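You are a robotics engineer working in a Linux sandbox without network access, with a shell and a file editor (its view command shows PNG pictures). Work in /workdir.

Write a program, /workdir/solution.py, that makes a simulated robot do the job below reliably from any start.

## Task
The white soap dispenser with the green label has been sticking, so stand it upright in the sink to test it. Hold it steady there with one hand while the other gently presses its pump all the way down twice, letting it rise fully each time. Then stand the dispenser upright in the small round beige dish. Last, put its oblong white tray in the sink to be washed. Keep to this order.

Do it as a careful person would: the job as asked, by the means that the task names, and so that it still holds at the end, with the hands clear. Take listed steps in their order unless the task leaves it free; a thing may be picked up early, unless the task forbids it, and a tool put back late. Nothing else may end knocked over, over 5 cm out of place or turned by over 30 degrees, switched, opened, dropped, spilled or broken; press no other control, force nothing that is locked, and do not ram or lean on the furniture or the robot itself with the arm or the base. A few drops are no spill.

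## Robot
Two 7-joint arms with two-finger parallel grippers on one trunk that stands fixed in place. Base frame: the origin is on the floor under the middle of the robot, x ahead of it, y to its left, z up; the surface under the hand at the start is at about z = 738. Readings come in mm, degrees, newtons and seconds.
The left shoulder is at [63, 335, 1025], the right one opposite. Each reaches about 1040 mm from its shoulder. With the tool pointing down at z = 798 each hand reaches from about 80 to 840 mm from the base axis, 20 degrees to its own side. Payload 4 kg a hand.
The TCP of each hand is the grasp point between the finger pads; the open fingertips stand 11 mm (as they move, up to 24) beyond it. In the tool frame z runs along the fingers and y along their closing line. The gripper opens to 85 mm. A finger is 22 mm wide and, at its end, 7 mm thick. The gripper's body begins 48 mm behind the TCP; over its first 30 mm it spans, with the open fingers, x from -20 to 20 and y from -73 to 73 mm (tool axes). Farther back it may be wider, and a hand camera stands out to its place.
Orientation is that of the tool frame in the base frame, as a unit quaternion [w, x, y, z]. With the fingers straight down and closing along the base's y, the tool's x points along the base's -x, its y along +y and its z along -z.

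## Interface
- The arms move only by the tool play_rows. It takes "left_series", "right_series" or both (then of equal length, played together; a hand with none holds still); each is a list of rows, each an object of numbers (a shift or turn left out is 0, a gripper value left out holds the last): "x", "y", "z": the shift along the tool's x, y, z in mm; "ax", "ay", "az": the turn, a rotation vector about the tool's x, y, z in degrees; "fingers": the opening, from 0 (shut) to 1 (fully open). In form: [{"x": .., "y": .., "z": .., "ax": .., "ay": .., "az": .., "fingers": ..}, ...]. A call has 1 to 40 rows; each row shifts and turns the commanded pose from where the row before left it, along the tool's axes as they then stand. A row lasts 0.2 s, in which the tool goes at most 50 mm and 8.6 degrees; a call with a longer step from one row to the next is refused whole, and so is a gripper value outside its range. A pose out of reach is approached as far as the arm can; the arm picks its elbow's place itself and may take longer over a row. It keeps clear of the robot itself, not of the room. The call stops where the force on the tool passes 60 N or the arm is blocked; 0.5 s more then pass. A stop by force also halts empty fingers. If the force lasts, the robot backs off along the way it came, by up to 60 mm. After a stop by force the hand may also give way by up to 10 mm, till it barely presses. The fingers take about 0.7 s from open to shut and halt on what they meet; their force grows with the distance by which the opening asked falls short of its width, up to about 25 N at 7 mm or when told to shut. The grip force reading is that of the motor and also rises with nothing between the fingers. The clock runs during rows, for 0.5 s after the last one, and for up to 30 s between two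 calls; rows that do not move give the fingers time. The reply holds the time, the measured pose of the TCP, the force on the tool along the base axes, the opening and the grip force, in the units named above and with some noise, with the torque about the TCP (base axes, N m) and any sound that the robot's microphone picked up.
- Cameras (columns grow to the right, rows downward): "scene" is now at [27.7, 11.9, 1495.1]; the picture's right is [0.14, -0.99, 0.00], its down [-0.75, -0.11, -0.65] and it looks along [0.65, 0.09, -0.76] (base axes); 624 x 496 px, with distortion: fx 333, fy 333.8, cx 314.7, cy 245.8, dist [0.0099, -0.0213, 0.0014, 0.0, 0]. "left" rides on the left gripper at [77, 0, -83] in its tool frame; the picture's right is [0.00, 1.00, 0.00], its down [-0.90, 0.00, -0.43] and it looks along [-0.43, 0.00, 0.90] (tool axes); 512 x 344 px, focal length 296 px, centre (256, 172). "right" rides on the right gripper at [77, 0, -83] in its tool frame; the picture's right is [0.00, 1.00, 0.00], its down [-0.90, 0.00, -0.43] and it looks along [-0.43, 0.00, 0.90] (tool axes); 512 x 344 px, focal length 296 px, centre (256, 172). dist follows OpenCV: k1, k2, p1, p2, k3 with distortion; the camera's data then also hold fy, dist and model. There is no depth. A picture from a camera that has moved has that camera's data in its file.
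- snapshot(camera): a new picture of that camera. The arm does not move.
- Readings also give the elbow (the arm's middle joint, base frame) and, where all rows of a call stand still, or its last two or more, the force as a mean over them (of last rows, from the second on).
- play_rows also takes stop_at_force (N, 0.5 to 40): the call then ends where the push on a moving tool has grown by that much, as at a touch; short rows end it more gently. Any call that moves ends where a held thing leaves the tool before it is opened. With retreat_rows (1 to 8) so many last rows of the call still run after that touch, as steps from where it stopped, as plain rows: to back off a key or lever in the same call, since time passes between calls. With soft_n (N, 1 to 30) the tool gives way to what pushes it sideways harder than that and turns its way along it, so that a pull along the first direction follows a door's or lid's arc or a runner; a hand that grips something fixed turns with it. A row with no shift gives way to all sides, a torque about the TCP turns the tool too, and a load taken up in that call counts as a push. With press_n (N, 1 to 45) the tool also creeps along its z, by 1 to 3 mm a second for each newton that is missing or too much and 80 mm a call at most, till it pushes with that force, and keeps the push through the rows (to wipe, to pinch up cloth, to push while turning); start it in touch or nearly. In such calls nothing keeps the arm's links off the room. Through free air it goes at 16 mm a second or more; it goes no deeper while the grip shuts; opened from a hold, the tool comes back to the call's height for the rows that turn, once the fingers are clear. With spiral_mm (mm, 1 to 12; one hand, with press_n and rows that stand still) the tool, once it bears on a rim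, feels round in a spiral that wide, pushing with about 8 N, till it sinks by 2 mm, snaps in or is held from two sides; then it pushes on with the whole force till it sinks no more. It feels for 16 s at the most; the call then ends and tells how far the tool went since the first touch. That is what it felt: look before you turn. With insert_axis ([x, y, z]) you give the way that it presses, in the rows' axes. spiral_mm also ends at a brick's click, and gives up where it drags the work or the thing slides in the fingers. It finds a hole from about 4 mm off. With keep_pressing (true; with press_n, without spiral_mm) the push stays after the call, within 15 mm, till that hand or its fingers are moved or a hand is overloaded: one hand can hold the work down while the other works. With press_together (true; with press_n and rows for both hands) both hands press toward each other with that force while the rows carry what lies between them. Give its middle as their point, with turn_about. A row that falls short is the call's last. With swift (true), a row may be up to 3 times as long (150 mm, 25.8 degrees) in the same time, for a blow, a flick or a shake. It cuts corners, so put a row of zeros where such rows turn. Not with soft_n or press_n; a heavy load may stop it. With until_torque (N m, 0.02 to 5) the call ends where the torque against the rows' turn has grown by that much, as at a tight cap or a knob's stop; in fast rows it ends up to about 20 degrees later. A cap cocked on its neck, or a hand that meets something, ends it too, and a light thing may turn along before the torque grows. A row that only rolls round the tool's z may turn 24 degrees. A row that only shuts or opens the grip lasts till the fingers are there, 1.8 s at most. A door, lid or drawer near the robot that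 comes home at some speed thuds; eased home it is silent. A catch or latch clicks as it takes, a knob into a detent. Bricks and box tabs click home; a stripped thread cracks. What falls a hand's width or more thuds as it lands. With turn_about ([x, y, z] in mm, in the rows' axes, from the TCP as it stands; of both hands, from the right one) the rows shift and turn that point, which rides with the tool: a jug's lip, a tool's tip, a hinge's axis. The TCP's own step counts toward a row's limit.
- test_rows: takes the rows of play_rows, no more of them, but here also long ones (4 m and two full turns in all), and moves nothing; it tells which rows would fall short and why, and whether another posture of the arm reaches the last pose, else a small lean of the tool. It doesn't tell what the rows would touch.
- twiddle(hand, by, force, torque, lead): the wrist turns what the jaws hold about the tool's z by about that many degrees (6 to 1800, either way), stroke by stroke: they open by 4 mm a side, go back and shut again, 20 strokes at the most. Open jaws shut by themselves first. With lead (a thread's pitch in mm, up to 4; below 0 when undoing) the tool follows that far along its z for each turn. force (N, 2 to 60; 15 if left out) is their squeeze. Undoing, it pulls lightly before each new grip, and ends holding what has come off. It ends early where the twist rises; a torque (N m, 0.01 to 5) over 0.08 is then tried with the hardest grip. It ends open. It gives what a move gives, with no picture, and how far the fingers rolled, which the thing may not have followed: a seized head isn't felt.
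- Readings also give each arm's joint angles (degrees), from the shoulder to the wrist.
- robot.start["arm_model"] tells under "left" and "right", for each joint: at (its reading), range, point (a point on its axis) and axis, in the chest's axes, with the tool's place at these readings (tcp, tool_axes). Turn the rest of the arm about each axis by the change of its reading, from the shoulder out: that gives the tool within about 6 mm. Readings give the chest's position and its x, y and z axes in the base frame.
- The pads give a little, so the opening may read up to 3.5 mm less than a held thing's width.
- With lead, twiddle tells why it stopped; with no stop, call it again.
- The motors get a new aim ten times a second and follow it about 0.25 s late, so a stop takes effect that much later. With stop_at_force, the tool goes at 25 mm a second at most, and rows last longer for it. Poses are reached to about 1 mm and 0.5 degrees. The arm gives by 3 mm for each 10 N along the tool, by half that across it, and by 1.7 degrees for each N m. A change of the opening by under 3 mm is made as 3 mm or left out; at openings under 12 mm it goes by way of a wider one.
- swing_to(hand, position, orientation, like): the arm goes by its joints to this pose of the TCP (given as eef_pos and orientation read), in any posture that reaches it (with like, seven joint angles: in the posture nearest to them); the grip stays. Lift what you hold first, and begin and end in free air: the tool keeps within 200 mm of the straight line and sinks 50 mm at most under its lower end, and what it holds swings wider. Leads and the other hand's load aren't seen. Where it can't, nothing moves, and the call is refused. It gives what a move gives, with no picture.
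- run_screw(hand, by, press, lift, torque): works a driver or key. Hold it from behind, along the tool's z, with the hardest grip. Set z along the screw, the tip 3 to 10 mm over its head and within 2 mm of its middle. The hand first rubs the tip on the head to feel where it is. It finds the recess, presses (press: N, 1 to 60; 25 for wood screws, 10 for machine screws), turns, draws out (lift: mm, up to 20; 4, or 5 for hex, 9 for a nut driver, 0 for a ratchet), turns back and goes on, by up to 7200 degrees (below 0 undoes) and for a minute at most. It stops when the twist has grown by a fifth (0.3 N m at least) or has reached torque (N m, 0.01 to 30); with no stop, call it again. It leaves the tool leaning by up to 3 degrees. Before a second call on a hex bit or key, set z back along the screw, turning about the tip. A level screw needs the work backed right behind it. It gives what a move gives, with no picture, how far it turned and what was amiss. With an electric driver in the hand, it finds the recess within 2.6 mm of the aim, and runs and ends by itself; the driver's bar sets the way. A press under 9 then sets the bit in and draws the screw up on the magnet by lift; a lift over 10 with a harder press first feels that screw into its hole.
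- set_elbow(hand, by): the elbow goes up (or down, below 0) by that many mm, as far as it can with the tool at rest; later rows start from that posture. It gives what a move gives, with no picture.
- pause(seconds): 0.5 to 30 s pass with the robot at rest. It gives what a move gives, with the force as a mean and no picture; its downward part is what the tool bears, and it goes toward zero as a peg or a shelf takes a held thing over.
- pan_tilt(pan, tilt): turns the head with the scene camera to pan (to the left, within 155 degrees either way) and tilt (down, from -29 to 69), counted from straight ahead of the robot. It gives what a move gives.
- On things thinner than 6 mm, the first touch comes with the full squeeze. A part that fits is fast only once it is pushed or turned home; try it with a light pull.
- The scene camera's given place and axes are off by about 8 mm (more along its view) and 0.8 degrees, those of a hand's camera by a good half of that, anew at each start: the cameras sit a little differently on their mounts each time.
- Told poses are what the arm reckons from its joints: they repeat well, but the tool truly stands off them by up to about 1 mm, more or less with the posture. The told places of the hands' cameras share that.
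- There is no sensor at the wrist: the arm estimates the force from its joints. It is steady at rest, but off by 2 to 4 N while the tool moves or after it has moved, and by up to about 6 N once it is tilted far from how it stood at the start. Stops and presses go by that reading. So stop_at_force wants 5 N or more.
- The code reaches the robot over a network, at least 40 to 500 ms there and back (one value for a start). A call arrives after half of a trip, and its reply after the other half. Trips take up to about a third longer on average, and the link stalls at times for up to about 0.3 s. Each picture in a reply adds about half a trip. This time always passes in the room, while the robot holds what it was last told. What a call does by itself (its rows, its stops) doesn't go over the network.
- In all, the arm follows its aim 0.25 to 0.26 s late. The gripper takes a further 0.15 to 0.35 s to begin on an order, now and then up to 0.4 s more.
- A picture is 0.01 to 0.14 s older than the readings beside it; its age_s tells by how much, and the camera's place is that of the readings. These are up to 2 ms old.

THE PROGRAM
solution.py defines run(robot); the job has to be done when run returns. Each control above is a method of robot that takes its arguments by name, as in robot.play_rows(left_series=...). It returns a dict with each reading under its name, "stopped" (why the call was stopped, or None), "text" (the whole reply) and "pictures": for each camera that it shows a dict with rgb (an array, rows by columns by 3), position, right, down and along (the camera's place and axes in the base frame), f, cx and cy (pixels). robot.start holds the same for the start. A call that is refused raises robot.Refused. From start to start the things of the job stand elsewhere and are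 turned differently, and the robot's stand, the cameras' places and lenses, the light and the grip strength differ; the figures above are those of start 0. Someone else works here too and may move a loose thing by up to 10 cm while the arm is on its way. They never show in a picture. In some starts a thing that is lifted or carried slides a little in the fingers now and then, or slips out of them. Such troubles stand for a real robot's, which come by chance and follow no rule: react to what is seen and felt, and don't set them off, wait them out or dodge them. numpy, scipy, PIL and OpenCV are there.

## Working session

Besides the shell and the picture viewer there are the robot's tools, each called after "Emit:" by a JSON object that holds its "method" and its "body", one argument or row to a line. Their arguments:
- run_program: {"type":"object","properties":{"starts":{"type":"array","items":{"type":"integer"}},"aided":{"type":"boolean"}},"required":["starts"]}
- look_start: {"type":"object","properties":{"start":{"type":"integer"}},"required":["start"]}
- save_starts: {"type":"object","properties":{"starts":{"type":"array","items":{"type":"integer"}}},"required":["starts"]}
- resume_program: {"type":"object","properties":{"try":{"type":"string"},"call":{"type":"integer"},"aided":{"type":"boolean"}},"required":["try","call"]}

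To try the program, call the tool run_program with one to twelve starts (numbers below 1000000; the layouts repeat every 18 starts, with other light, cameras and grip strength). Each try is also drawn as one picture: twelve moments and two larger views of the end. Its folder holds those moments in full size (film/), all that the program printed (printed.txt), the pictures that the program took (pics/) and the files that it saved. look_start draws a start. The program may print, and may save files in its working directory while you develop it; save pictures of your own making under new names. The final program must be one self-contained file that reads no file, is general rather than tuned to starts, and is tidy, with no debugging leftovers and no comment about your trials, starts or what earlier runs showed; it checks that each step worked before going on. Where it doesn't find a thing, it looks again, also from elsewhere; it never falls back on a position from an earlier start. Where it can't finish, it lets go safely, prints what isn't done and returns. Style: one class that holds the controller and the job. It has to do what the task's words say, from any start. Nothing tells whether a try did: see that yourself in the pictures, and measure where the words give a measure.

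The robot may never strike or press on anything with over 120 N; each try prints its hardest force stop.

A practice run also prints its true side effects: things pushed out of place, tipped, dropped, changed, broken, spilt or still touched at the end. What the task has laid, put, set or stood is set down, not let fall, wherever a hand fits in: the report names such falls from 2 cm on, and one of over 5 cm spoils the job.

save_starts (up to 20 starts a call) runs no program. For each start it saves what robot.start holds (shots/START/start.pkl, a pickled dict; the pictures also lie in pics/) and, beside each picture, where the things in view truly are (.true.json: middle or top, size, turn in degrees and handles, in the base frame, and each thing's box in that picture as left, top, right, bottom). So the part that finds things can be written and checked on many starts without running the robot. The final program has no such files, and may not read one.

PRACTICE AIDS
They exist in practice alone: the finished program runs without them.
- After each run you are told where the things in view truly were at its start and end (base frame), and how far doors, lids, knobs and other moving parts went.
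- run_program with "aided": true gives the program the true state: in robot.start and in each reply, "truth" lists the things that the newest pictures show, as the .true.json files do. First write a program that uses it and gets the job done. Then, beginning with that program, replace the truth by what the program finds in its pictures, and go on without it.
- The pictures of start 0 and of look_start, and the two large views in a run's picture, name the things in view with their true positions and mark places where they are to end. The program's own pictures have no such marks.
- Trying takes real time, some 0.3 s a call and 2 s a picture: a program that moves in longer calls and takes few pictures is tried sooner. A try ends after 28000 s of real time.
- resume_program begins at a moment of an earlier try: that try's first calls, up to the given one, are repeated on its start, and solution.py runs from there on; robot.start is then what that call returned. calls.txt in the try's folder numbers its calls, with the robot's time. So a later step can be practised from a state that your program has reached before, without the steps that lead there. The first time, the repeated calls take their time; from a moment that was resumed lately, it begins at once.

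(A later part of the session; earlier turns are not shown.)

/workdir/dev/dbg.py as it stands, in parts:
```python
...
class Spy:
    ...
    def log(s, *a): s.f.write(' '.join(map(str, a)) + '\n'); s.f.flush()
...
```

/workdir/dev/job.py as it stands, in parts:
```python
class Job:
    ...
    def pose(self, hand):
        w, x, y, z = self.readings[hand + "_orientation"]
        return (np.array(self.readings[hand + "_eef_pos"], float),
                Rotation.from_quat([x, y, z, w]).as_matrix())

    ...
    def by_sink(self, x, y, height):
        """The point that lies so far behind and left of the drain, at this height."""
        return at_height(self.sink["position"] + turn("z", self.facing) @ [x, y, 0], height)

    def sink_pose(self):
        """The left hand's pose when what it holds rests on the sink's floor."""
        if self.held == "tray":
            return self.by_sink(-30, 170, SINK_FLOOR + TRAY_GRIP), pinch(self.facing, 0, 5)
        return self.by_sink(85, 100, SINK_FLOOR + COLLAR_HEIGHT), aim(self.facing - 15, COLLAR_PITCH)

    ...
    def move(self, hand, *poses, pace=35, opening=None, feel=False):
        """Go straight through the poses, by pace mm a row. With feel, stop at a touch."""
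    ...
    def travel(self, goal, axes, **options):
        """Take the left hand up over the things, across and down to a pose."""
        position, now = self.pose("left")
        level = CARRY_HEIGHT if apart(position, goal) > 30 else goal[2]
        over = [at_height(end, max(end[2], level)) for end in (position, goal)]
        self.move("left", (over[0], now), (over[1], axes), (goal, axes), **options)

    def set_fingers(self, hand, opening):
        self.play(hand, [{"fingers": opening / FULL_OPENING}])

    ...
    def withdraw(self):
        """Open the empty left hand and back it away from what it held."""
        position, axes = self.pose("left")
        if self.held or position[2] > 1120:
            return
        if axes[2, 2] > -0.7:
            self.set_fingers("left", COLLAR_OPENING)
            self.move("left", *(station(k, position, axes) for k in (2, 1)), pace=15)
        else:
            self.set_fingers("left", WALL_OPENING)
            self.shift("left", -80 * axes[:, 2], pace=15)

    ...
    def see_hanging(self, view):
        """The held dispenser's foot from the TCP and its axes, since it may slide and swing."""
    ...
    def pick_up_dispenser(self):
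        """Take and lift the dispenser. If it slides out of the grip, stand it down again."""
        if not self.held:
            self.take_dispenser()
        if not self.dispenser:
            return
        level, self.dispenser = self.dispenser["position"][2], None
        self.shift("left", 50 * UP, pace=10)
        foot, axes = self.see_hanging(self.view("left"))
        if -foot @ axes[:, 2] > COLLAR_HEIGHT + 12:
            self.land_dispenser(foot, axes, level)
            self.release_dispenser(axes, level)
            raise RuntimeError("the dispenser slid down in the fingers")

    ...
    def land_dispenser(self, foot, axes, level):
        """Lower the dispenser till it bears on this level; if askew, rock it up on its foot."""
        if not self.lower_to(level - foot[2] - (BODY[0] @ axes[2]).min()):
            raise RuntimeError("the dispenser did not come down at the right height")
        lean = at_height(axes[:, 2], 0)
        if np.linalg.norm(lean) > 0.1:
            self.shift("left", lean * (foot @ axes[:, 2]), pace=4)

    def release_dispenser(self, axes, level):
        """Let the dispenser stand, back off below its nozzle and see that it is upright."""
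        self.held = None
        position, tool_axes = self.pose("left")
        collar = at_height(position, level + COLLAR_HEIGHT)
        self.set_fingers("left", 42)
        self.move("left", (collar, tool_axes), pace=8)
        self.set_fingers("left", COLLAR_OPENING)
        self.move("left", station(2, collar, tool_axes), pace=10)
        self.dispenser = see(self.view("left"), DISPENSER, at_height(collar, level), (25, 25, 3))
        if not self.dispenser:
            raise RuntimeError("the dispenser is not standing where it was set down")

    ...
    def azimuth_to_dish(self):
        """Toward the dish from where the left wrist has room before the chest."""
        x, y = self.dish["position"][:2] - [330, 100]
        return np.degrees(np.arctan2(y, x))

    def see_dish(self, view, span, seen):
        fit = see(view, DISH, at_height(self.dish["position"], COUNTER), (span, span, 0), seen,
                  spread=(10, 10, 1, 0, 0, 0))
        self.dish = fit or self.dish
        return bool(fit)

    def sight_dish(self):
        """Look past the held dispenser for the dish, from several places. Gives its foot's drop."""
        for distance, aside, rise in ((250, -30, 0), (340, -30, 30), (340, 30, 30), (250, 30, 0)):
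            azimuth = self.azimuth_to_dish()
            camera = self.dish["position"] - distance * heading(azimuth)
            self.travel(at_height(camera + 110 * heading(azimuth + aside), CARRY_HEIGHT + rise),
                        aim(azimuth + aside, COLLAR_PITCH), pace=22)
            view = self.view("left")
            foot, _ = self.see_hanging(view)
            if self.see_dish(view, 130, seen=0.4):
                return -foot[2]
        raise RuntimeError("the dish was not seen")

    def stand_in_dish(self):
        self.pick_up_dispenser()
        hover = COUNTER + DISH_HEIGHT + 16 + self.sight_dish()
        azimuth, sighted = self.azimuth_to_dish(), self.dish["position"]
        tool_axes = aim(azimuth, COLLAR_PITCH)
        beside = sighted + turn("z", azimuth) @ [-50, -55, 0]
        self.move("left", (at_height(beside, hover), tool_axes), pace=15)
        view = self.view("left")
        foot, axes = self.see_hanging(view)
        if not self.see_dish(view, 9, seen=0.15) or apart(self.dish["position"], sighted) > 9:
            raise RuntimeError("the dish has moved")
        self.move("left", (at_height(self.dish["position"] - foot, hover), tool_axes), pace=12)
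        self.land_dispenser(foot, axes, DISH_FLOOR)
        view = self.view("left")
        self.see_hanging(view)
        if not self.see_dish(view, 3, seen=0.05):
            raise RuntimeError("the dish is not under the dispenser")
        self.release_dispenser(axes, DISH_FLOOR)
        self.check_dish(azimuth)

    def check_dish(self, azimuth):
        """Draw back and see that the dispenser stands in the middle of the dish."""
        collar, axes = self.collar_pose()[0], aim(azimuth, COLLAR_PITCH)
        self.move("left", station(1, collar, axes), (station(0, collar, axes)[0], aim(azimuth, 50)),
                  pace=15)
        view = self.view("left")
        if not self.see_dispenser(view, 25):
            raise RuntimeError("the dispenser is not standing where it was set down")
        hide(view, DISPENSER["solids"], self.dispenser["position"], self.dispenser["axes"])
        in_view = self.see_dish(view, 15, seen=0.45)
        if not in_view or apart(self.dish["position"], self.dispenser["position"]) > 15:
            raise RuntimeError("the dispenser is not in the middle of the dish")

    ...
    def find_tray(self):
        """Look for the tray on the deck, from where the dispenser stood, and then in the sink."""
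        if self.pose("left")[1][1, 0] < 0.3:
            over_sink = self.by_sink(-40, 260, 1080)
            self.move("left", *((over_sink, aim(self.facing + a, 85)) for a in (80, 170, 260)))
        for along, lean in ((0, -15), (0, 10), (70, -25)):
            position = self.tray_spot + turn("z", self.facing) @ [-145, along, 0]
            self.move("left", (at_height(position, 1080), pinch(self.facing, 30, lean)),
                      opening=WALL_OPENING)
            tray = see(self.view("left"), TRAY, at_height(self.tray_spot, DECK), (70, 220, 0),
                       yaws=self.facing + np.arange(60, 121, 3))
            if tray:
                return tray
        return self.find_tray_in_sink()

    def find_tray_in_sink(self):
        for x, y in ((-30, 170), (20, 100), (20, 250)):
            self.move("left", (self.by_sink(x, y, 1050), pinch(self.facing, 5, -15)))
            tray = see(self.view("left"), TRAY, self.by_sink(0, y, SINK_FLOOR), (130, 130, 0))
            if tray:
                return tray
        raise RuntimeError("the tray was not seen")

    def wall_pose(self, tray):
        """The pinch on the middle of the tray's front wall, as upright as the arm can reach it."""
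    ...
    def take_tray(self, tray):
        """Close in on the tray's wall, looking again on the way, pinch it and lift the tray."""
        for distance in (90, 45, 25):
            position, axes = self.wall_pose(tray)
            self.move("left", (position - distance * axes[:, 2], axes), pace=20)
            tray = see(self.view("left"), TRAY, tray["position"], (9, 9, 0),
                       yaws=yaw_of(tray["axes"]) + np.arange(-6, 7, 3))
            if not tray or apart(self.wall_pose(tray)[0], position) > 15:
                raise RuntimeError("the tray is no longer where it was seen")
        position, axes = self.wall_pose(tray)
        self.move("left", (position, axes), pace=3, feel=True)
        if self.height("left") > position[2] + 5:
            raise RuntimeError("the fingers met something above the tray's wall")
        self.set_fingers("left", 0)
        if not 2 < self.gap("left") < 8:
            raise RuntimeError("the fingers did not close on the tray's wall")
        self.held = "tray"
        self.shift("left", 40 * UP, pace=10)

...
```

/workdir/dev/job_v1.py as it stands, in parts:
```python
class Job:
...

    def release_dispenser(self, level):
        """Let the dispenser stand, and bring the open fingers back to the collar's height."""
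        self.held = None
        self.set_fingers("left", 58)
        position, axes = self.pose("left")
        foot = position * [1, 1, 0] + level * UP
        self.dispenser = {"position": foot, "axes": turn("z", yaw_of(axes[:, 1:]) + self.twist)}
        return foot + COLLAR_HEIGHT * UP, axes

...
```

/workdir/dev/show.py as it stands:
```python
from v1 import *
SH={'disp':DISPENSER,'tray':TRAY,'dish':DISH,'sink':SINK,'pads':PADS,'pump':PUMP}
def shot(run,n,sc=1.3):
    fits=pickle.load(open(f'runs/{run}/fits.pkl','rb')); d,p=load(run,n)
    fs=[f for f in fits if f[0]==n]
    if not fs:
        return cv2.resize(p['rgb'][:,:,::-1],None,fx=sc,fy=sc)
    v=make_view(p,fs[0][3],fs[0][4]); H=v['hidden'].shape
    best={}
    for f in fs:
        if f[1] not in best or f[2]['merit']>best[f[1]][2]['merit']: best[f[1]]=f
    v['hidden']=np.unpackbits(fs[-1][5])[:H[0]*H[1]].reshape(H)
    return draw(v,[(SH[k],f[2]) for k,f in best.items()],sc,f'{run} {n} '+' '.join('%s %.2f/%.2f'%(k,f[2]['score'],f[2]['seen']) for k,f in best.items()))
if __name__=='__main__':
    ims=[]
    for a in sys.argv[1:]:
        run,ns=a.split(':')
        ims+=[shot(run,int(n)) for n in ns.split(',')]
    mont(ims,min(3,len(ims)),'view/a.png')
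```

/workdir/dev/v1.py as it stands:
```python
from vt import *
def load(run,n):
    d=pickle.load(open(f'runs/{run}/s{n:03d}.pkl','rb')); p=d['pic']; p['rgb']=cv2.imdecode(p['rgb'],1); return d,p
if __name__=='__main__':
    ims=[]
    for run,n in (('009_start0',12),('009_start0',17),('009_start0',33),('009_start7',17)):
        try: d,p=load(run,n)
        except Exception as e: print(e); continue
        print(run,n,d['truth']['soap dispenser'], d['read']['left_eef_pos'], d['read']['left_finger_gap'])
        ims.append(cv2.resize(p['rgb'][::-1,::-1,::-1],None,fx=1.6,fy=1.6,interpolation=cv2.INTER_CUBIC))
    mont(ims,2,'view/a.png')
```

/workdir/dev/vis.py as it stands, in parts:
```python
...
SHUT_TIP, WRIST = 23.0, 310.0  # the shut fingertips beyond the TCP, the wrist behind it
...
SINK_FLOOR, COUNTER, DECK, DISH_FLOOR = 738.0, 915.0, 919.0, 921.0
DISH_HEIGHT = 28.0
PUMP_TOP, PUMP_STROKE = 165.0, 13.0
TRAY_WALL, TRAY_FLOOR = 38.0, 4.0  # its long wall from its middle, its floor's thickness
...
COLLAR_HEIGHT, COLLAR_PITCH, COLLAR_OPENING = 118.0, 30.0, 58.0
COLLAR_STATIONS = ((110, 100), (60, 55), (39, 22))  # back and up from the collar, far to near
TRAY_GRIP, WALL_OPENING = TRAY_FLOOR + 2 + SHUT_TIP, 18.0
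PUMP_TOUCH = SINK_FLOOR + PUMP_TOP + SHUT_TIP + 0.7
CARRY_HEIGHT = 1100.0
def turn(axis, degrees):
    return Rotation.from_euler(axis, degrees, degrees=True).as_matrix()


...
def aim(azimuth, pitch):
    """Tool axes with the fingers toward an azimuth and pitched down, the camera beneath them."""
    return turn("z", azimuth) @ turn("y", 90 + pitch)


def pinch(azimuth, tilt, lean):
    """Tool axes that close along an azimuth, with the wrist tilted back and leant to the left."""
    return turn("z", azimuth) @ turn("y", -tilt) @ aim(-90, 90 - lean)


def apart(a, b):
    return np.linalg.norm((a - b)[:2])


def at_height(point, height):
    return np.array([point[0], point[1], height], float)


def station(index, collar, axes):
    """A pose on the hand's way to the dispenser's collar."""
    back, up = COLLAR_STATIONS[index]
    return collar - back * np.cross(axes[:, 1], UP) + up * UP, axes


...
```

```bash
cd /workdir; python3 - <<'E'
s=open('dev/job.py').read()
a=s.index('    def sight_dish(self):'); b=s.index('    def check_dish(self')
s=s[:a]+'''    def sight_dish(self):
        """Look past the held dispenser for the dish, till the nearest look finds it in place."""
        index = 0
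        for _ in range(8):
            back, right, aside = DISH_LOOKS[index]
            expected, azimuth = self.dish["position"], self.azimuth_to_dish()
            self.travel(at_height(expected - turn("z", azimuth) @ [back, right, 0], CARRY_HEIGHT),
                        aim(azimuth + aside, 45), pace=22)
            view = self.view("left")
            self.see_hanging(view)
            if not self.see_dish(view, 130, seen=0.35):
                index = (index + 1) % len(DISH_LOOKS)
            elif index > 0 or apart(self.dish["position"], expected) > 30:
                index = 0
            else:
                return
        raise RuntimeError("the dish was not seen")

    def stand_in_dish(self):
        self.pick_up_dispenser()
        self.sight_dish()
        azimuth, over = self.azimuth_to_dish(), at_height(self.dish["position"], CARRY_HEIGHT)
        self.move("left", (over, aim(azimuth, COLLAR_PITCH)), pace=20)
        foot, axes = self.see_hanging(self.view("left"))
        self.move("left", (over - at_height(foot, 0), aim(azimuth, COLLAR_PITCH)), pace=8)
        self.land_dispenser(foot, axes, DISH_FLOOR)
        view = self.view("left")
        self.see_hanging(view)
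        if not self.see_dish(view, 6, seen=0.04):
            raise RuntimeError("the dish is not under the dispenser")
        self.release_dispenser(DISH_FLOOR)
        self.check_dish(azimuth)

'''+s[b:]
s=s.replace('self.release_dispenser(axes, ','self.release_dispenser(').replace('def release_dispenser(self, axes, level)','def release_dispenser(self, level)')
s=s.replace('''        position, tool_axes = self.pose("left")
        collar = at_height(position, level + COLLAR_HEIGHT)
        self.set_fingers("left", 42)
        self.move("left", (collar, tool_axes), pace=8)
        self.set_fingers("left", COLLAR_OPENING)
        self.move("left", station(2, collar, tool_axes), pace=10)
''','''        position, axes = self.pose("left")
        collar = at_height(position, level + COLLAR_HEIGHT)
        self.set_fingers("left", 42)
        self.move("left", (collar, axes), pace=8)
        self.set_fingers("left", COLLAR_OPENING)
        self.move("left", station(2, collar, axes), pace=10)
''')
s=s.replace('''        foot, axes = self.see_hanging(self.view("left"))
        self.land_dispenser(foot, axes, SINK_FLOOR)
''','''        self.land_dispenser(*self.see_hanging(self.view("left")), SINK_FLOOR)
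''')
s=s.replace('''pinch(self.facing, 30, lean)),
                      opening=WALL_OPENING)''','''pinch(self.facing, 30, lean)),
                      opening=LOOK_OPENING)''')
s=s.replace('''            self.move("left", (self.by_sink(x, y, 1050), pinch(self.facing, 5, -15)))''','''            self.move("left", (self.by_sink(x, y, 1050), pinch(self.facing, 5, -15)),
                      opening=LOOK_OPENING)''')
s=s.replace('for distance in (90, 45, 25):','for distance in (90, 35):').replace('tray["position"], (9, 9, 0),','tray["position"], (20, 110, 0),')
s=s.replace('''        position, axes = self.wall_pose(tray)
        self.move("left", (position, axes), pace=3, feel=True)''','''        position, axes = self.wall_pose(tray)
        self.move("left", (position - 25 * axes[:, 2], axes), pace=4, opening=WALL_OPENING)
        self.move("left", (position, axes), pace=3, feel=True)''')
s=s.replace('self.by_sink(-30, 170, SINK_FLOOR + TRAY_GRIP), pinch(self.facing, 0, 5)','self.by_sink(-35, 155, SINK_FLOOR + TRAY_GRIP), pinch(self.facing, 7, 5)')
s=s.replace('for x, y in ((-30, 170), (20, 100), (20, 250)):','for x, y in ((-20, 170), (20, 80), (20, 250)):')
open('dev/job.py','w').write(s)
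v=open('dev/vis.py').read()
v=v.replace('TRAY_GRIP, WALL_OPENING = TRAY_FLOOR + 2 + SHUT_TIP, 18.0','DISH_LOOKS = ((130, 65, -20), (270, 60, -40), (230, 100, -10), (180, -20, 10))  # back, right, turn\nTRAY_GRIP, WALL_OPENING, LOOK_OPENING = TRAY_FLOOR + 2 + SHUT_TIP, 18.0, 70.0')
v=v.replace('DISH_HEIGHT = 28.0\n','')
open('dev/vis.py','w').write(v)
E
cat dev/vis.py dev/job.py dev/dbg.py > solution.py; python3 -c "import solution"
```

```text
(no output)
```

Emit:
{"method": "run_program", "body": {
  "starts": [1,2,4,6,7,8],
  "aided": true
}}

```text
start 1: the program ran to its end; ended at 170 s after 102 calls; force stops 0; side effects: none; picture: runs/012_start1/film.png
truly, at the start (base frame, mm): soap dispenser middle [800.0, 75.0, 991.0], turned -90.0 degrees; kitchen sink top [562.0, -160.0, 738.0], turned 0.0 degrees; soap dispenser pump middle [800.0, 85.0, 1081.0], slid to -0.0 (shut 0.0, open 13.0); spoon dish middle [401.0, 488.0, 929.0], turned -82.0 degrees; soap tray middle [800.0, 30.0, 928.0], turned 0.0 degrees; faucet spout middle [733.0, -289.0, 1228.0], turned to 60.0 degrees (shut 0.0, open 60.0)
truly, at the end (base frame, mm): soap dispenser middle [401.0, 488.0, 990.0], turned -9.0 degrees; kitchen sink top [562.0, -160.0, 738.0], turned 0.0 degrees; soap dispenser pump middle [391.0, 490.0, 1079.0], slid to -0.0 (shut 0.0, open 13.0); spoon dish middle [401.0, 488.0, 929.0], turned -82.0 degrees; soap tray middle [571.0, -1.0, 747.0], turned 0.0 degrees; faucet spout middle [733.0, -289.0, 1228.0], turned to 60.0 degrees (shut 0.0, open 60.0); faucet lever middle [790.0, -283.0, 998.0], turned to 0.0 degrees (shut 0.0, open 45.0); dish brush middle [745.0, 376.0, 1039.0], turned -135.0 degrees; left tip-out tray middle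 [297.0, 88.0, 747.0], turned to -0.0 degrees (shut 0.0, open 40.0); bottle brush middle [801.0, 364.0, 1037.0], turned 41.0 degrees; stoneware crock middle [775.0, 390.0, 986.0], turned 0.0 degrees
truly, parts that move: soap dispenser pump slides from 0 (shut) to 13 (open) mm: -0 at the start, -0 to 13 on the way, -0 at the end; faucet spout turns from 0 (shut) to 60 (open) degrees: 60 at the start, 60 to 60 on the way, 60 at the end; faucet lever turns from 0 (shut) to 45 (open) degrees: 0 at the start, 0 to 0 on the way, 0 at the end; sink window left crank turns from 0 (shut) to 720 (open) degrees: 0 at the start, 0 to 0 on the way, 0 at the end; left tip-out tray turns from 0 (shut) to 40 (open) degrees: -0 at the start, -0 to -0 on the way, -0 at the end; right tip-out tray turns from 0 (shut) to 40 (open) degrees: -0 at the start, -0 to -0 on the way, -0 at the end
102 The job is done.

start 2: the program ran to its end; ended at 201 s after 117 calls; force stops 0; side effects: none; picture: runs/012_start2/film.png
truly, at the start (base frame, mm): soap dispenser middle [736.0, 29.0, 991.0], turned -80.0 degrees; kitchen sink top [512.0, -160.0, 738.0], turned 0.0 degrees; soap dispenser pump middle [734.0, 39.0, 1081.0], slid to -0.0 (shut 0.0, open 13.0); spoon dish middle [323.0, 481.0, 929.0], turned -109.0 degrees; soap tray middle [744.0, -15.0, 928.0], turned 10.0 degrees; faucet spout middle [683.0, -289.0, 1228.0], turned to 60.0 degrees (shut 0.0, open 60.0)
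truly, at the end (base frame, mm): soap dispenser middle [324.0, 481.0, 990.0], turned -7.0 degrees; kitchen sink top [512.0, -160.0, 738.0], turned 0.0 degrees; soap dispenser pump middle [314.0, 482.0, 1079.0], slid to -0.0 (shut 0.0, open 13.0); spoon dish middle [323.0, 481.0, 929.0], turned -109.0 degrees; soap tray middle [520.0, -12.0, 747.0], turned 1.0 degrees; faucet spout middle [683.0, -289.0, 1228.0], turned to 60.0 degrees (shut 0.0, open 60.0); faucet lever middle [740.0, -283.0, 998.0], turned to 0.0 degrees (shut 0.0, open 45.0); left tip-out tray middle [247.0, 88.0, 747.0], turned to -0.0 degrees (shut 0.0, open 40.0); dish brush middle [695.0, 376.0, 1039.0], turned -135.0 degrees; bottle brush middle [751.0, 364.0, 1037.0], turned 41.0 degrees
truly, parts that move: soap dispenser pump slides from 0 (shut) to 13 (open) mm: -0 at the start, -0 to 13 on the way, -0 at the end; faucet spout turns from 0 (shut) to 60 (open) degrees: 60 at the start, 60 to 60 on the way, 60 at the end; faucet lever turns from 0 (shut) to 45 (open) degrees: 0 at the start, 0 to 0 on the way, 0 at the end; sink window left crank turns from 0 (shut) to 720 (open) degrees: 0 at the start, 0 to 0 on the way, 0 at the end; left tip-out tray turns from 0 (shut) to 40 (open) degrees: -0 at the start, -0 to -0 on the way, -0 at the end; right tip-out tray turns from 0 (shut) to 40 (open) degrees: -0 at the start, -0 to -0 on the way, -0 at the end
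80 Trying to stand the dispenser in the dish: the dispenser slid down in the fingers.
117 The job is done.

start 4: the program ran to its end; ended at 185 s after 101 calls; force stops 0; side effects: none; picture: runs/012_start4/film.png
truly, at the start (base frame, mm): soap dispenser middle [743.0, -65.0, 991.0], turned 102.0 degrees; kitchen sink top [512.0, -160.0, 738.0], turned 0.0 degrees; soap dispenser pump middle [745.0, -75.0, 1081.0], slid to -0.0 (shut 0.0, open 13.0); spoon dish middle [466.0, 431.0, 929.0], turned -78.0 degrees; soap tray middle [734.0, -21.0, 928.0], turned -168.0 degrees; faucet spout middle [683.0, -289.0, 1228.0], turned to 60.0 degrees (shut 0.0, open 60.0)
truly, at the end (base frame, mm): soap dispenser middle [466.0, 430.0, 990.0], turned 170.0 degrees; kitchen sink top [512.0, -160.0, 738.0], turned 0.0 degrees; soap dispenser pump middle [475.0, 428.0, 1079.0], slid to -0.0 (shut 0.0, open 13.0); spoon dish middle [466.0, 431.0, 929.0], turned -78.0 degrees; soap tray middle [516.0, -4.0, 747.0], turned -180.0 degrees; faucet spout middle [683.0, -289.0, 1228.0], turned to 60.0 degrees (shut 0.0, open 60.0); sink stopper middle [750.0, 205.0, 933.0], turned 0.0 degrees; faucet lever middle [740.0, -283.0, 998.0], turned to 0.0 degrees (shut 0.0, open 45.0); left tip-out tray middle [247.0, 88.0, 747.0], turned to -0.0 degrees (shut 0.0, open 40.0); dish brush middle [695.0, 376.0, 1039.0], turned -135.0 degrees; bottle brush middle [751.0, 364.0, 1037.0], turned 41.0 degrees; stoneware crock middle [725.0, 390.0, 986.0], turned 0.0 degrees
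truly, parts that move: soap dispenser pump slides from 0 (shut) to 13 (open) mm: -0 at the start, -0 to 13 on the way, -0 at the end; faucet spout turns from 0 (shut) to 60 (open) degrees: 60 at the start, 60 to 60 on the way, 60 at the end; faucet lever turns from 0 (shut) to 45 (open) degrees: 0 at the start, 0 to 0 on the way, 0 at the end; sink window left crank turns from 0 (shut) to 720 (open) degrees: 0 at the start, 0 to 0 on the way, 0 at the end; left tip-out tray turns from 0 (shut) to 40 (open) degrees: -0 at the start, -0 to -0 on the way, -0 at the end; right tip-out tray turns from 0 (shut) to 40 (open) degrees: -0 at the start, -0 to -0 on the way, -0 at the end
101 The job is done.

start 6: the program ran to its end; ended at 168 s after 108 calls; force stops 0; side effects: none; picture: runs/012_start6/film.png
truly, at the start (base frame, mm): soap dispenser middle [800.0, 75.0, 991.0], turned -90.0 degrees; kitchen sink top [562.0, -160.0, 738.0], turned 0.0 degrees; soap dispenser pump middle [800.0, 85.0, 1081.0], slid to -0.0 (shut 0.0, open 13.0); spoon dish middle [502.0, 617.0, 929.0], turned -103.0 degrees; soap tray middle [800.0, 30.0, 928.0], turned 0.0 degrees; faucet spout middle [733.0, -289.0, 1228.0], turned to 60.0 degrees (shut 0.0, open 60.0)
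truly, at the end (base frame, mm): soap dispenser middle [503.0, 619.0, 990.0], turned -13.0 degrees; kitchen sink top [562.0, -160.0, 738.0], turned 0.0 degrees; soap dispenser pump middle [493.0, 621.0, 1079.0], slid to -0.0 (shut 0.0, open 13.0); spoon dish middle [502.0, 617.0, 929.0], turned -103.0 degrees; soap tray middle [564.0, 2.0, 747.0], turned -1.0 degrees; faucet spout middle [733.0, -289.0, 1228.0], turned to 60.0 degrees (shut 0.0, open 60.0); dish brush middle [745.0, 376.0, 1039.0], turned -135.0 degrees; left tip-out tray middle [297.0, 88.0, 747.0], turned to -0.0 degrees (shut 0.0, open 40.0); faucet lever middle [790.0, -283.0, 998.0], turned to 0.0 degrees (shut 0.0, open 45.0); bottle brush middle [801.0, 364.0, 1037.0], turned 41.0 degrees; stoneware crock middle [775.0, 390.0, 986.0], turned 0.0 degrees
truly, parts that move: soap dispenser pump slides from 0 (shut) to 13 (open) mm: -0 at the start, -0 to 13 on the way, -0 at the end; faucet spout turns from 0 (shut) to 60 (open) degrees: 60 at the start, 60 to 60 on the way, 60 at the end; faucet lever turns from 0 (shut) to 45 (open) degrees: 0 at the start, 0 to 0 on the way, 0 at the end; sink window left crank turns from 0 (shut) to 720 (open) degrees: 0 at the start, 0 to 0 on the way, 0 at the end; left tip-out tray turns from 0 (shut) to 40 (open) degrees: -0 at the start, -0 to -0 on the way, -0 at the end; right tip-out tray turns from 0 (shut) to 40 (open) degrees: -0 at the start, -0 to -0 on the way, -0 at the end
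89 Trying to put the tray in the sink: the tray is no longer where it was seen.
108 The job is done.

start 7: the program ran to its end; ended at 193 s after 112 calls; force stops 0; side effects: none; picture: runs/012_start7/film.png
truly, at the start (base frame, mm): soap dispenser middle [735.0, -32.0, 991.0], turned 90.0 degrees; kitchen sink top [512.0, -160.0, 738.0], turned 0.0 degrees; soap dispenser pump middle [735.0, -42.0, 1081.0], slid to -0.0 (shut 0.0, open 13.0); spoon dish middle [422.0, 324.0, 929.0], turned -77.0 degrees; soap tray middle [735.0, 13.0, 928.0], turned -180.0 degrees; faucet spout middle [683.0, -289.0, 1228.0], turned to 60.0 degrees (shut 0.0, open 60.0)
truly, at the end (base frame, mm): soap dispenser middle [422.0, 325.0, 990.0], turned 161.0 degrees; kitchen sink top [512.0, -160.0, 738.0], turned 0.0 degrees; soap dispenser pump middle [432.0, 322.0, 1079.0], slid to -0.0 (shut 0.0, open 13.0); spoon dish middle [422.0, 324.0, 929.0], turned -77.0 degrees; soap tray middle [530.0, -14.0, 747.0], turned 179.0 degrees; faucet spout middle [683.0, -289.0, 1228.0], turned to 60.0 degrees (shut 0.0, open 60.0); faucet lever middle [740.0, -283.0, 998.0], turned to 0.0 degrees (shut 0.0, open 45.0); dish brush middle [695.0, 376.0, 1039.0], turned -135.0 degrees; left tip-out tray middle [247.0, 88.0, 747.0], turned to -0.0 degrees (shut 0.0, open 40.0); bottle brush middle [751.0, 364.0, 1037.0], turned 41.0 degrees
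truly, parts that move: soap dispenser pump slides from 0 (shut) to 13 (open) mm: -0 at the start, -0 to 13 on the way, -0 at the end; faucet spout turns from 0 (shut) to 60 (open) degrees: 60 at the start, 60 to 60 on the way, 60 at the end; faucet lever turns from 0 (shut) to 45 (open) degrees: 0 at the start, 0 to 0 on the way, 0 at the end; left tip-out tray turns from 0 (shut) to 40 (open) degrees: -0 at the start, -0 to -0 on the way, -0 at the end; right tip-out tray turns from 0 (shut) to 40 (open) degrees: -0 at the start, -0 to -0 on the way, -0 at the end
112 The job is done.

start 8: the program ran to its end; ended at 181 s after 101 calls; force stops 0; side effects: none; picture: runs/012_start8/film.png
truly, at the start (base frame, mm): soap dispenser middle [790.0, -89.0, 991.0], turned 85.0 degrees; kitchen sink top [562.0, -160.0, 738.0], turned 0.0 degrees; soap dispenser pump middle [789.0, -99.0, 1081.0], slid to -0.0 (shut 0.0, open 13.0); spoon dish middle [371.0, 371.0, 929.0], turned -78.0 degrees; soap tray middle [794.0, -44.0, 928.0], turned 175.0 degrees; faucet spout middle [733.0, -289.0, 1228.0], turned to 60.0 degrees (shut 0.0, open 60.0)
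truly, at the end (base frame, mm): soap dispenser middle [371.0, 372.0, 990.0], turned 167.0 degrees; kitchen sink top [562.0, -160.0, 738.0], turned 0.0 degrees; soap dispenser pump middle [380.0, 370.0, 1079.0], slid to -0.0 (shut 0.0, open 13.0); spoon dish middle [371.0, 371.0, 929.0], turned -78.0 degrees; soap tray middle [560.0, -3.0, 747.0], turned 180.0 degrees; sink stopper middle [800.0, 205.0, 933.0], turned 0.0 degrees; faucet spout middle [733.0, -289.0, 1228.0], turned to 60.0 degrees (shut 0.0, open 60.0); left tip-out tray middle [297.0, 88.0, 747.0], turned to -0.0 degrees (shut 0.0, open 40.0); faucet lever middle [790.0, -283.0, 998.0], turned to 0.0 degrees (shut 0.0, open 45.0); dish brush middle [745.0, 376.0, 1039.0], turned -135.0 degrees; bottle brush middle [801.0, 364.0, 1037.0], turned 41.0 degrees
truly, parts that move: soap dispenser pump slides from 0 (shut) to 13 (open) mm: -0 at the start, -0 to 12.9 on the way, -0 at the end; faucet spout turns from 0 (shut) to 60 (open) degrees: 60 at the start, 60 to 60 on the way, 60 at the end; faucet lever turns from 0 (shut) to 45 (open) degrees: 0 at the start, 0 to 0 on the way, 0 at the end; drinking water lever turns from 0 (shut) to 60 (open) degrees: 0 at the start, 0 to 0 on the way, 0 at the end; left tip-out tray turns from 0 (shut) to 40 (open) degrees: -0 at the start, -0 to -0 on the way, -0 at the end; right tip-out tray turns from 0 (shut) to 40 (open) degrees: -0 at the start, -0 to -0 on the way, -0 at the end
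101 The job is done.
```

```bash
cd /workdir; cat > dev/summ.py <<'E'
import sys,re,glob,numpy as np
from collections import defaultdict
np.set_printoptions(precision=1,suppress=True,linewidth=220)
for run in sorted(sum([glob.glob(f'runs/{r}_start*') for r in sys.argv[1:]],[])):
    L=open(run+'/log.txt').read().split('\n'); S=defaultdict(dict); Q=[]; press=[]; cur=[]; notes=[]
    for l in L:
        m=re.match(r'\s+SEE (\w+) (\d+) (\[.*?\]) tilt (\d+) yaw (-?\d+) score ([\d.]+) seen ([\d.]+) ?(?:ERR (\[.*?\]))?',l)
        if m:
            k,n=m[1],int(m[2]); sc,se=float(m[6]),float(m[7])
            if k=='disp' and se<0.5: k='held'
            if n not in S[k] or sc>S[k][n][0]: S[k][n]=(sc,se,eval(m[8]) if m[8] else None,eval(m[3]))
        m=re.match(r'(\d+) (\w+) (\w) (\d+) ([\d.]+) (\[.*?\]) F (\[.*?\]) gap ([\d.]+) q (\[.*?\])(.*)',l)
        if m:
            if m[3]=='l': Q.append(eval(m[9]))
            if m[3]=='r' and m[4]=='2' and eval(m[6])[2]<935: cur.append((eval(m[6])[2],eval(m[7])[2]))
            elif cur: press.append(cur); cur=[]
            if 'HEARD' in l: notes.append(m[1]+l[l.index('HEARD')+5:])
        if l.startswith('#####') and 'done.' not in l: notes.append(l[6:][-45:])
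    print(run[5:],'sink',list(S['sink'].values())[0][3],'|',' '.join('%s %.2f'%(k,min(v[0] for v in S[k].values())) for k in S),'| maxerr',' '.join('%s %.0f'%(k,max(np.abs(v[2]).max() for v in list(S[k].values())[1:] if v[2])) for k in ('disp','held','dish','tray') if any(v[2] for v in list(S[k].values())[1:])))
    Q=np.array(Q); print('    q',Q.min(0).tolist(),Q.max(0).tolist(),'press',[(len(c),c[-1][0],round(max(f for _,f in c))) for c in press],notes)
E
python3 dev/summ.py 012; cut -c1-170 runs/012_start6/log.txt | sed -n '/^8[3-9] /,$p'
```

```text
012_start1 sink [564.5, -155.4, 731.3] | pads 0.90 sink 0.74 dish 0.86 disp 0.82 held 0.84 pump 0.78 tray 0.81 | maxerr disp 1 held 16 dish 2 tray 1
    q [32, 2, -3, 39, -52, 17, -109] [66, 58, 70, 125, 139, 102, 115] press [(13, 913.1, 29), (14, 913.2, 28)] []
012_start2 sink [514.1, -162.6, 737.6] | pads 0.94 sink 0.76 dish 0.87 disp 0.79 held 0.85 pump 0.87 tray 0.84 | maxerr disp 2 held 17 dish 3 tray 2
    q [29, 1, -16, 38, -33, 33, -125] [70, 55, 51, 128, 135, 100, 105] press [(15, 913.5, 38), (15, 913.8, 38)] ['dish: the dispenser slid down in the fingers.']
012_start4 sink [511.0, -153.6, 739.3] | pads 0.92 sink 0.73 dish 0.94 disp 0.81 held 0.88 pump 0.81 tray 0.77 | maxerr disp 4 held 13 dish 2 tray 2
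    q [42, 4, -5, 41, -47, 36, -124] [69, 56, 62, 121, 135, 95, 108] press [(13, 913.2, 31), (13, 913.4, 29)] []
012_start6 sink [558.3, -147.6, 740.4] | pads 0.93 sink 0.75 dish 0.89 disp 0.81 held 0.80 pump 0.82 tray 0.68 | maxerr disp 3 held 13 dish 1 tray 5
    q [24, 5, -4, 40, -52, 17, -108] [66, 60, 72, 118, 140, 100, 115] press [(12, 913.7, 23), (12, 913.6, 24)] ['ink: the tray is no longer where it was seen.']
012_start7 sink [523.0, -166.0, 737.8] | pads 0.93 sink 0.74 dish 0.91 disp 0.80 held 0.91 pump 0.83 tray 0.79 | maxerr disp 2 held 13 dish 1 tray 2
    q [41, 10, -4, 41, -47, 32, -121] [73, 55, 65, 117, 136, 98, 110] press [(18, 913.3, 44), (18, 913.1, 45)] []
012_start8 sink [552.5, -155.3, 732.0] | pads 0.93 sink 0.75 dish 0.79 disp 0.84 held 0.91 pump 0.83 tray 0.76 | maxerr disp 2 held 17 dish 2 tray 2
    q [44, 9, 2, 14, -60, 32, -126] [69, 62, 73, 119, 140, 102, 116] press [(13, 912.6, 28), (13, 912.7, 28)] []
83 play l 36 127.2 [521.1, 113.2, 1080.7] F [-0.2, 1.1, -1.0] gap 58.3 q [52, 33, 58, 67, -33, 94, -81]  
84 play l 6 129.2 [654.5, 75.7, 1080.3] F [-1.4, -0.3, -1.2] gap 70.4 q [66, 47, 72, 62, -24, 70, -105]  
85 snap left
   SEE tray 85 [800.5, 28.6, 922.0] tilt 0 yaw 90 score 0.82 seen 1.00 ERR [0.5, -1.4, 3.0] yaw -0 tilt 0
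86 play l 5 132.3 [724.1, 38.6, 1030.6] F [-2.0, 0.4, -0.4] gap 70.4 q [42, 51, 54, 44, -42, 77, -96]  
87 snap left
   SEE tray 87 [800.3, 29.9, 922.8] tilt 0 yaw 90 score 0.83 seen 0.75 ERR [0.3, -0.1, 3.8] yaw 0 tilt 0
88 play l 3 134.2 [742.3, 35.5, 978.4] F [-1.4, 0.2, 0.7] gap 70.4 q [42, 56, 54, 46, -45, 72, -95]  
89 snap left
   SEE tray 89 [805.8, -28.1, 922.7] tilt 0 yaw 90 score 0.73 seen 0.67 ERR [0.8, 0.9, 3.7] yaw 0 tilt 0
##### Trying to put the tray in the sink: the tray is no longer where it was seen.
90 play l 1 136.4 [742.3, 35.3, 978.8] F [-1.1, 0.1, 0.7] gap 18.0 q [42, 56, 54, 46, -45, 72, -95]  
91 play l 6 138.2 [714.8, 42.3, 1053.9] F [-1.2, 0.3, -1.3] gap 18.0 q [43, 49, 55, 44, -42, 79, -97]  
92 play l 3 139.9 [655.6, 75.2, 1080.1] F [-1.9, 0.7, -0.2] gap 70.4 q [66, 48, 72, 61, -25, 71, -104]  
93 snap left
   SEE tray 93 [806.1, -29.8, 922.0] tilt 0 yaw 90 score 0.78 seen 0.87 ERR [1.1, -0.8, 3.0] yaw 0 tilt 0
94 play l 7 143.9 [718.5, -20.9, 1025.7] F [-0.4, 1.0, 0.2] gap 70.4 q [51, 52, 57, 48, -41, 69, -101]  
95 snap left
   SEE tray 95 [805.3, -29.4, 922.9] tilt 0 yaw 90 score 0.80 seen 0.83 ERR [0.3, -0.4, 3.9] yaw 0 tilt 0
96 play l 3 145.9 [742.4, -24.5, 977.7] F [-0.2, -1.0, -1.7] gap 70.4 q [48, 56, 54, 48, -43, 65, -101]  
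97 snap left
   SEE tray 97 [804.1, -27.7, 923.7] tilt 0 yaw 91 score 0.68 seen 0.65 ERR [-0.9, 1.3, 4.7] yaw 1 tilt 0
98 play l 3 148.2 [745.1, -24.0, 966.9] F [-1.8, 0.4, 0.3] gap 18.0 q [49, 57, 54, 49, -43, 63, -101]  
99 play l 9 150.7 [755.3, -25.0, 949.0] F [-3.5, 1.6, 4.3] gap 18.0 q [47, 60, 55, 46, -45, 64, -101]  
100 play l 1 151.9 [755.3, -26.2, 949.1] F [-1.8, 0.9, 4.6] gap 4.0 q [48, 60, 55, 46, -45, 64, -101]  
101 play l 5 153.5 [755.4, -25.3, 985.9] F [-0.4, 0.2, -4.4] gap 4.0 q [46, 59, 56, 40, -43, 69, -103]  
102 play l 21 158.4 [524.5, 7.0, 805.6] F [-0.1, -0.4, -1.2] gap 4.0 q [62, 51, 48, 91, -49, 50, -86]  
103 play l 16 161.8 [525.1, 7.2, 773.9] F [-1.8, 1.0, 0.3] gap 4.0 q [60, 54, 45, 92, -52, 47, -84]  14 (left hand): the force on the tool changed by as muc 
104 play l 5 163.1 [524.8, 6.1, 773.8] F [-1.0, 0.4, -0.1] gap 4.0 q [60, 54, 45, 92, -52, 47, -85]  3 (left hand): the force on the tool changed by as much 
105 play l 1 164.3 [524.8, 6.2, 773.8] F [-1.3, 0.3, 0.5] gap 18.0 q [60, 54, 45, 92, -52, 47, -85]  
106 play l 6 166.1 [514.4, 13.4, 852.5] F [-0.4, 0.1, -1.1] gap 18.0 q [64, 46, 50, 92, -45, 54, -89]  
107 play l 6 168.0 [539.6, 22.2, 1050.0] F [-0.7, 0.7, -0.2] gap 70.0 q [61, 49, 60, 47, -25, 100, -108]  
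108 snap left
   SEE tray 108 [565.8, -0.0, 740.1] tilt 0 yaw 89 score 0.95 seen 1.00 ERR [1.8, -2.0, 2.1] yaw 0 tilt 0
##### The job is done.
```

```bash
cd /workdir; grep "play r" runs/012_start8/log.txt | cut -c1-80 | sed -n 4,48p; grep -h "SEE dish" runs/012_start*/log.txt | cut -c1-120
```

```text
32 play r 4 56.1 [640.3, -54.7, 929.8] F [-0.7, -2.9, 1.4] gap 0.0 q [27, 52, 5,
33 play r 2 57.4 [640.5, -54.6, 925.8] F [-0.4, -3.1, 2.1] gap 0.0 q [27, 52, 5,
34 play r 2 58.6 [640.3, -54.7, 923.9] F [-2.1, -3.7, 5.3] gap 0.0 q [27, 52, 5,
35 play r 2 59.9 [640.5, -54.6, 921.7] F [-3.0, -2.8, 7.9] gap 0.0 q [27, 52, 5,
36 play r 2 61.1 [640.7, -54.7, 920.3] F [-2.9, -3.0, 11.4] gap 0.0 q [27, 52, 5
37 play r 2 62.4 [640.9, -54.6, 918.6] F [-4.1, -3.3, 15.0] gap 0.0 q [27, 52, 5
38 play r 2 63.6 [641.0, -54.6, 917.7] F [-4.9, -4.8, 16.8] gap 0.0 q [27, 52, 5
39 play r 2 64.9 [641.1, -54.6, 916.6] F [-4.9, -4.5, 19.4] gap 0.0 q [27, 52, 5
40 play r 2 66.1 [641.0, -54.8, 915.4] F [-5.5, -5.6, 18.7] gap 0.0 q [27, 52, 5
41 play r 2 67.4 [641.4, -54.9, 914.5] F [-6.0, -5.4, 20.0] gap 0.0 q [27, 52, 5
42 play r 2 68.7 [641.1, -54.5, 913.3] F [-7.0, -7.1, 21.8] gap 0.0 q [27, 52, 5
43 play r 2 70.0 [640.8, -54.8, 912.8] F [-7.0, -6.1, 23.2] gap 0.0 q [27, 52, 5
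44 play r 2 71.2 [641.1, -54.7, 912.7] F [-8.1, -6.2, 25.4] gap 0.0 q [27, 52, 5
45 play r 2 72.5 [641.1, -54.7, 912.6] F [-8.1, -6.6, 27.6] gap 0.0 q [27, 52, 5
46 play r 10 75.4 [640.2, -54.6, 929.5] F [0.6, -2.1, -0.1] gap 0.0 q [27, 52, 5
47 play r 5 77.2 [640.1, -54.5, 961.8] F [0.3, -4.0, 0.6] gap 0.0 q [27, 51, 4, 
50 play r 4 81.6 [640.1, -54.1, 930.0] F [-2.6, -1.9, 2.4] gap 0.0 q [27, 52, 4,
51 play r 2 82.8 [640.5, -54.0, 925.8] F [-1.9, -1.6, 2.5] gap 0.0 q [27, 52, 4,
52 play r 2 84.1 [640.3, -54.0, 923.9] F [-2.0, -1.9, 4.7] gap 0.0 q [28, 52, 6,
53 play r 2 85.3 [640.5, -54.0, 922.1] F [-2.0, -2.5, 6.1] gap 0.0 q [28, 52, 6,
54 play r 2 86.6 [640.5, -54.0, 920.0] F [-2.8, -3.2, 8.2] gap 0.0 q [28, 52, 6,
55 play r 2 87.8 [640.4, -54.1, 918.8] F [-4.2, -3.4, 11.2] gap 0.0 q [28, 52, 6
56 play r 2 89.1 [640.8, -54.2, 917.6] F [-5.0, -4.0, 13.0] gap 0.0 q [27, 52, 6
57 play r 2 90.3 [640.9, -54.1, 916.5] F [-4.9, -3.8, 14.2] gap 0.0 q [27, 52, 6
58 play r 2 91.6 [640.9, -54.2, 915.7] F [-3.5, -3.1, 15.8] gap 0.0 q [27, 52, 6
59 play r 2 92.8 [640.5, -54.2, 915.0] F [-4.4, -3.1, 17.5] gap 0.0 q [27, 52, 6
60 play r 2 94.1 [640.9, -53.8, 913.6] F [-4.7, -3.3, 19.9] gap 0.0 q [27, 52, 6
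61 play r 2 95.4 [640.4, -54.3, 912.9] F [-4.7, -4.8, 22.6] gap 0.0 q [27, 52, 6
62 play r 2 96.6 [640.7, -54.2, 912.8] F [-5.7, -4.8, 24.8] gap 0.0 q [27, 52, 6
63 play r 2 97.9 [640.8, -54.1, 912.7] F [-6.3, -5.3, 27.7] gap 0.0 q [27, 52, 6
64 play r 10 100.8 [640.0, -54.4, 929.4] F [-0.6, -2.9, 0.8] gap 0.0 q [27, 52, 
65 play r 5 102.7 [639.9, -54.1, 962.4] F [-3.3, -2.7, 1.0] gap 0.0 q [27, 51, 5
68 play r 14 109.2 [378.9, -279.0, 1219.6] F [0.4, -1.9, -0.6] gap 0.0 q [9, 3, 
   SEE dish 3 [396.1, 486.4, 915.0] tilt 0 yaw 0 score 0.97 seen 1.00 ERR [-4.9, -1.6, 0.0] yaw -98 tilt 0
   SEE dish 73 [399.7, 486.8, 915.0] tilt 0 yaw 0 score 0.86 seen 0.55 ERR [-1.3, -1.2, -0.0] yaw -98 tilt 0
   SEE dish 78 [400.0, 486.8, 914.4] tilt 0 yaw 0 score 0.93 seen 0.09 ERR [-1.0, -1.2, -0.6] yaw -98 tilt 0
   SEE dish 85 [399.5, 486.6, 914.7] tilt 0 yaw 0 score 0.94 seen 0.72 ERR [-1.5, -1.4, -0.3] yaw -98 tilt 0
   SEE dish 3 [313.5, 475.4, 915.1] tilt 0 yaw 0 score 0.98 seen 1.00 ERR [-9.5, -5.6, 0.1] yaw -71 tilt 0
   SEE dish 88 [321.5, 480.8, 915.0] tilt 0 yaw 0 score 0.87 seen 0.50 ERR [-1.5, -0.2, -0.0] yaw -71 tilt 0
   SEE dish 93 [321.6, 477.8, 915.2] tilt 0 yaw 0 score 0.89 seen 0.15 ERR [-1.4, -3.2, 0.2] yaw -71 tilt 0
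   SEE dish 100 [321.5, 479.9, 915.0] tilt 0 yaw 0 score 0.96 seen 0.72 ERR [-1.5, -1.1, -0.0] yaw -71 tilt 0
   SEE dish 3 [458.8, 437.1, 915.4] tilt 0 yaw 0 score 0.96 seen 1.00 ERR [-7.2, 6.1, 0.4] yaw -102 tilt 0
   SEE dish 72 [464.5, 430.8, 915.2] tilt 0 yaw 0 score 0.96 seen 0.55 ERR [-1.5, -0.2, 0.2] yaw -102 tilt 0
   SEE dish 77 [466.1, 432.5, 913.8] tilt 0 yaw 0 score 0.96 seen 0.12 ERR [0.1, 1.5, -1.2] yaw -102 tilt 0
   SEE dish 84 [464.7, 430.2, 915.0] tilt 0 yaw 0 score 0.94 seen 0.72 ERR [-1.3, -0.8, -0.0] yaw -102 tilt 0
   SEE dish 3 [498.6, 634.9, 915.2] tilt 0 yaw 0 score 0.90 seen 1.00 ERR [-3.4, 17.9, 0.2] yaw -77 tilt 0
   SEE dish 70 [502.7, 616.6, 915.1] tilt 0 yaw 0 score 0.89 seen 0.49 ERR [0.7, -0.4, 0.1] yaw -77 tilt 0
   SEE dish 75 [503.1, 617.4, 914.4] tilt 0 yaw 0 score 0.97 seen 0.15 ERR [1.1, 0.4, -0.6] yaw -77 tilt 0
   SEE dish 82 [503.3, 616.2, 915.1] tilt 0 yaw 0 score 0.95 seen 0.72 ERR [1.3, -0.8, 0.1] yaw -77 tilt 0
   SEE dish 3 [430.2, 317.6, 915.5] tilt 0 yaw 0 score 0.94 seen 1.00 ERR [8.2, -6.4, 0.5] yaw -103 tilt 0
   SEE dish 82 [421.7, 322.6, 915.2] tilt 0 yaw 0 score 0.93 seen 0.62 ERR [-0.3, -1.4, 0.2] yaw -103 tilt 0
   SEE dish 87 [422.0, 323.5, 914.6] tilt 0 yaw 0 score 0.94 seen 0.08 ERR [-0.0, -0.5, -0.4] yaw -103 tilt 0
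   SEE dish 94 [421.4, 322.8, 914.8] tilt 0 yaw 0 score 0.91 seen 0.72 ERR [-0.6, -1.2, -0.2] yaw -103 tilt 0
   SEE dish 3 [362.9, 374.7, 915.1] tilt 0 yaw 0 score 0.99 seen 1.00 ERR [-8.1, 3.7, 0.1] yaw -102 tilt 0
   SEE dish 72 [369.4, 370.5, 914.8] tilt 0 yaw 0 score 0.79 seen 0.53 ERR [-1.6, -0.5, -0.2] yaw -102 tilt 0
   SEE dish 77 [370.1, 371.2, 914.4] tilt 0 yaw 0 score 0.96 seen 0.10 ERR [-0.9, 0.2, -0.6] yaw -102 tilt 0
   SEE dish 84 [369.4, 370.2, 914.5] tilt 0 yaw 0 score 0.92 seen 0.73 ERR [-1.6, -0.8, -0.5] yaw -102 tilt 0
```

```bash
cd /workdir; cut -c1-170 runs/012_start8/log.txt | sed -n '/^8[4-9] /,$p'; python3 dev/show.py 012_start6:85,89,97 012_start8:87,91,101
```

```text
84 snap left
   SEE disp 84 [369.5, 372.2, 922.0] tilt 0 yaw -13 score 0.96 seen 1.00 ERR [-1.5, 0.2, 1.0] yaw -0 tilt 0
   SEE dish 84 [369.4, 370.2, 914.5] tilt 0 yaw 0 score 0.92 seen 0.73 ERR [-1.6, -0.8, -0.5] yaw -102 tilt 0
85 play l 32 148.2 [514.3, 104.4, 1079.3] F [-2.1, 0.6, 1.1] gap 58.4 q [56, 36, 66, 68, -37, 96, -79]  
86 play l 7 150.8 [644.0, -86.5, 1079.6] F [-2.4, -1.2, -0.7] gap 70.3 q [56, 62, 73, 14, -35, 99, -126]  
87 snap left
   SEE tray 87 [793.3, -43.5, 920.9] tilt 0 yaw 85 score 0.86 seen 1.00 ERR [-0.7, 0.5, 1.9] yaw -0 tilt 0
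88 play l 6 155.0 [711.8, -26.0, 1029.0] F [0.3, 0.2, 2.0] gap 70.3 q [51, 53, 63, 47, -49, 74, -93]  
89 snap left
   SEE tray 89 [793.5, -43.2, 920.6] tilt 0 yaw 85 score 0.88 seen 0.78 ERR [-0.5, 0.8, 1.6] yaw -0 tilt 0
90 play l 3 157.3 [732.4, -33.1, 976.8] F [-1.0, 2.0, 0.7] gap 70.3 q [49, 58, 60, 47, -51, 69, -93]  
91 snap left
   SEE tray 91 [793.3, -43.2, 921.0] tilt 0 yaw 85 score 0.76 seen 0.64 ERR [-0.7, 0.8, 2.0] yaw -0 tilt 0
92 play l 3 160.2 [736.5, -33.5, 970.0] F [-1.2, -0.4, 1.5] gap 17.8 q [49, 58, 60, 46, -51, 69, -93]  
93 play l 9 162.8 [745.5, -37.2, 947.9] F [-2.3, 0.4, 4.8] gap 17.8 q [48, 61, 59, 46, -51, 67, -93]  
94 play l 1 164.3 [746.1, -37.5, 947.6] F [0.7, 0.4, 5.3] gap 3.8 q [48, 61, 59, 45, -52, 67, -94]  
95 play l 5 166.2 [745.5, -36.9, 984.7] F [-1.2, -0.7, -3.1] gap 3.8 q [46, 60, 61, 39, -52, 73, -96]  
96 play l 21 171.2 [519.1, -1.3, 806.3] F [-1.6, 1.1, 0.0] gap 3.8 q [67, 55, 56, 91, -57, 56, -83]  
97 play l 16 175.2 [518.8, -1.0, 767.9] F [-0.5, 0.2, 3.1] gap 3.8 q [65, 58, 53, 92, -60, 51, -80]  15 (left hand): the force on the tool changed by as muc 
98 play l 1 176.7 [518.8, -1.0, 767.9] F [-0.4, 0.3, 3.2] gap 17.8 q [65, 58, 53, 92, -60, 51, -80]  
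99 play l 6 178.8 [508.1, 6.2, 847.3] F [-1.2, 0.2, 2.1] gap 17.8 q [68, 50, 58, 92, -52, 58, -85]  
100 play l 6 180.8 [533.3, 14.2, 1049.7] F [-1.2, -0.1, 0.5] gap 70.0 q [63, 51, 67, 47, -31, 102, -106]  
101 snap left
   SEE tray 101 [559.4, -3.6, 739.5] tilt 0 yaw 90 score 0.93 seen 1.00 ERR [-0.6, -0.6, 1.5] yaw -0 tilt 0
##### The job is done.
```

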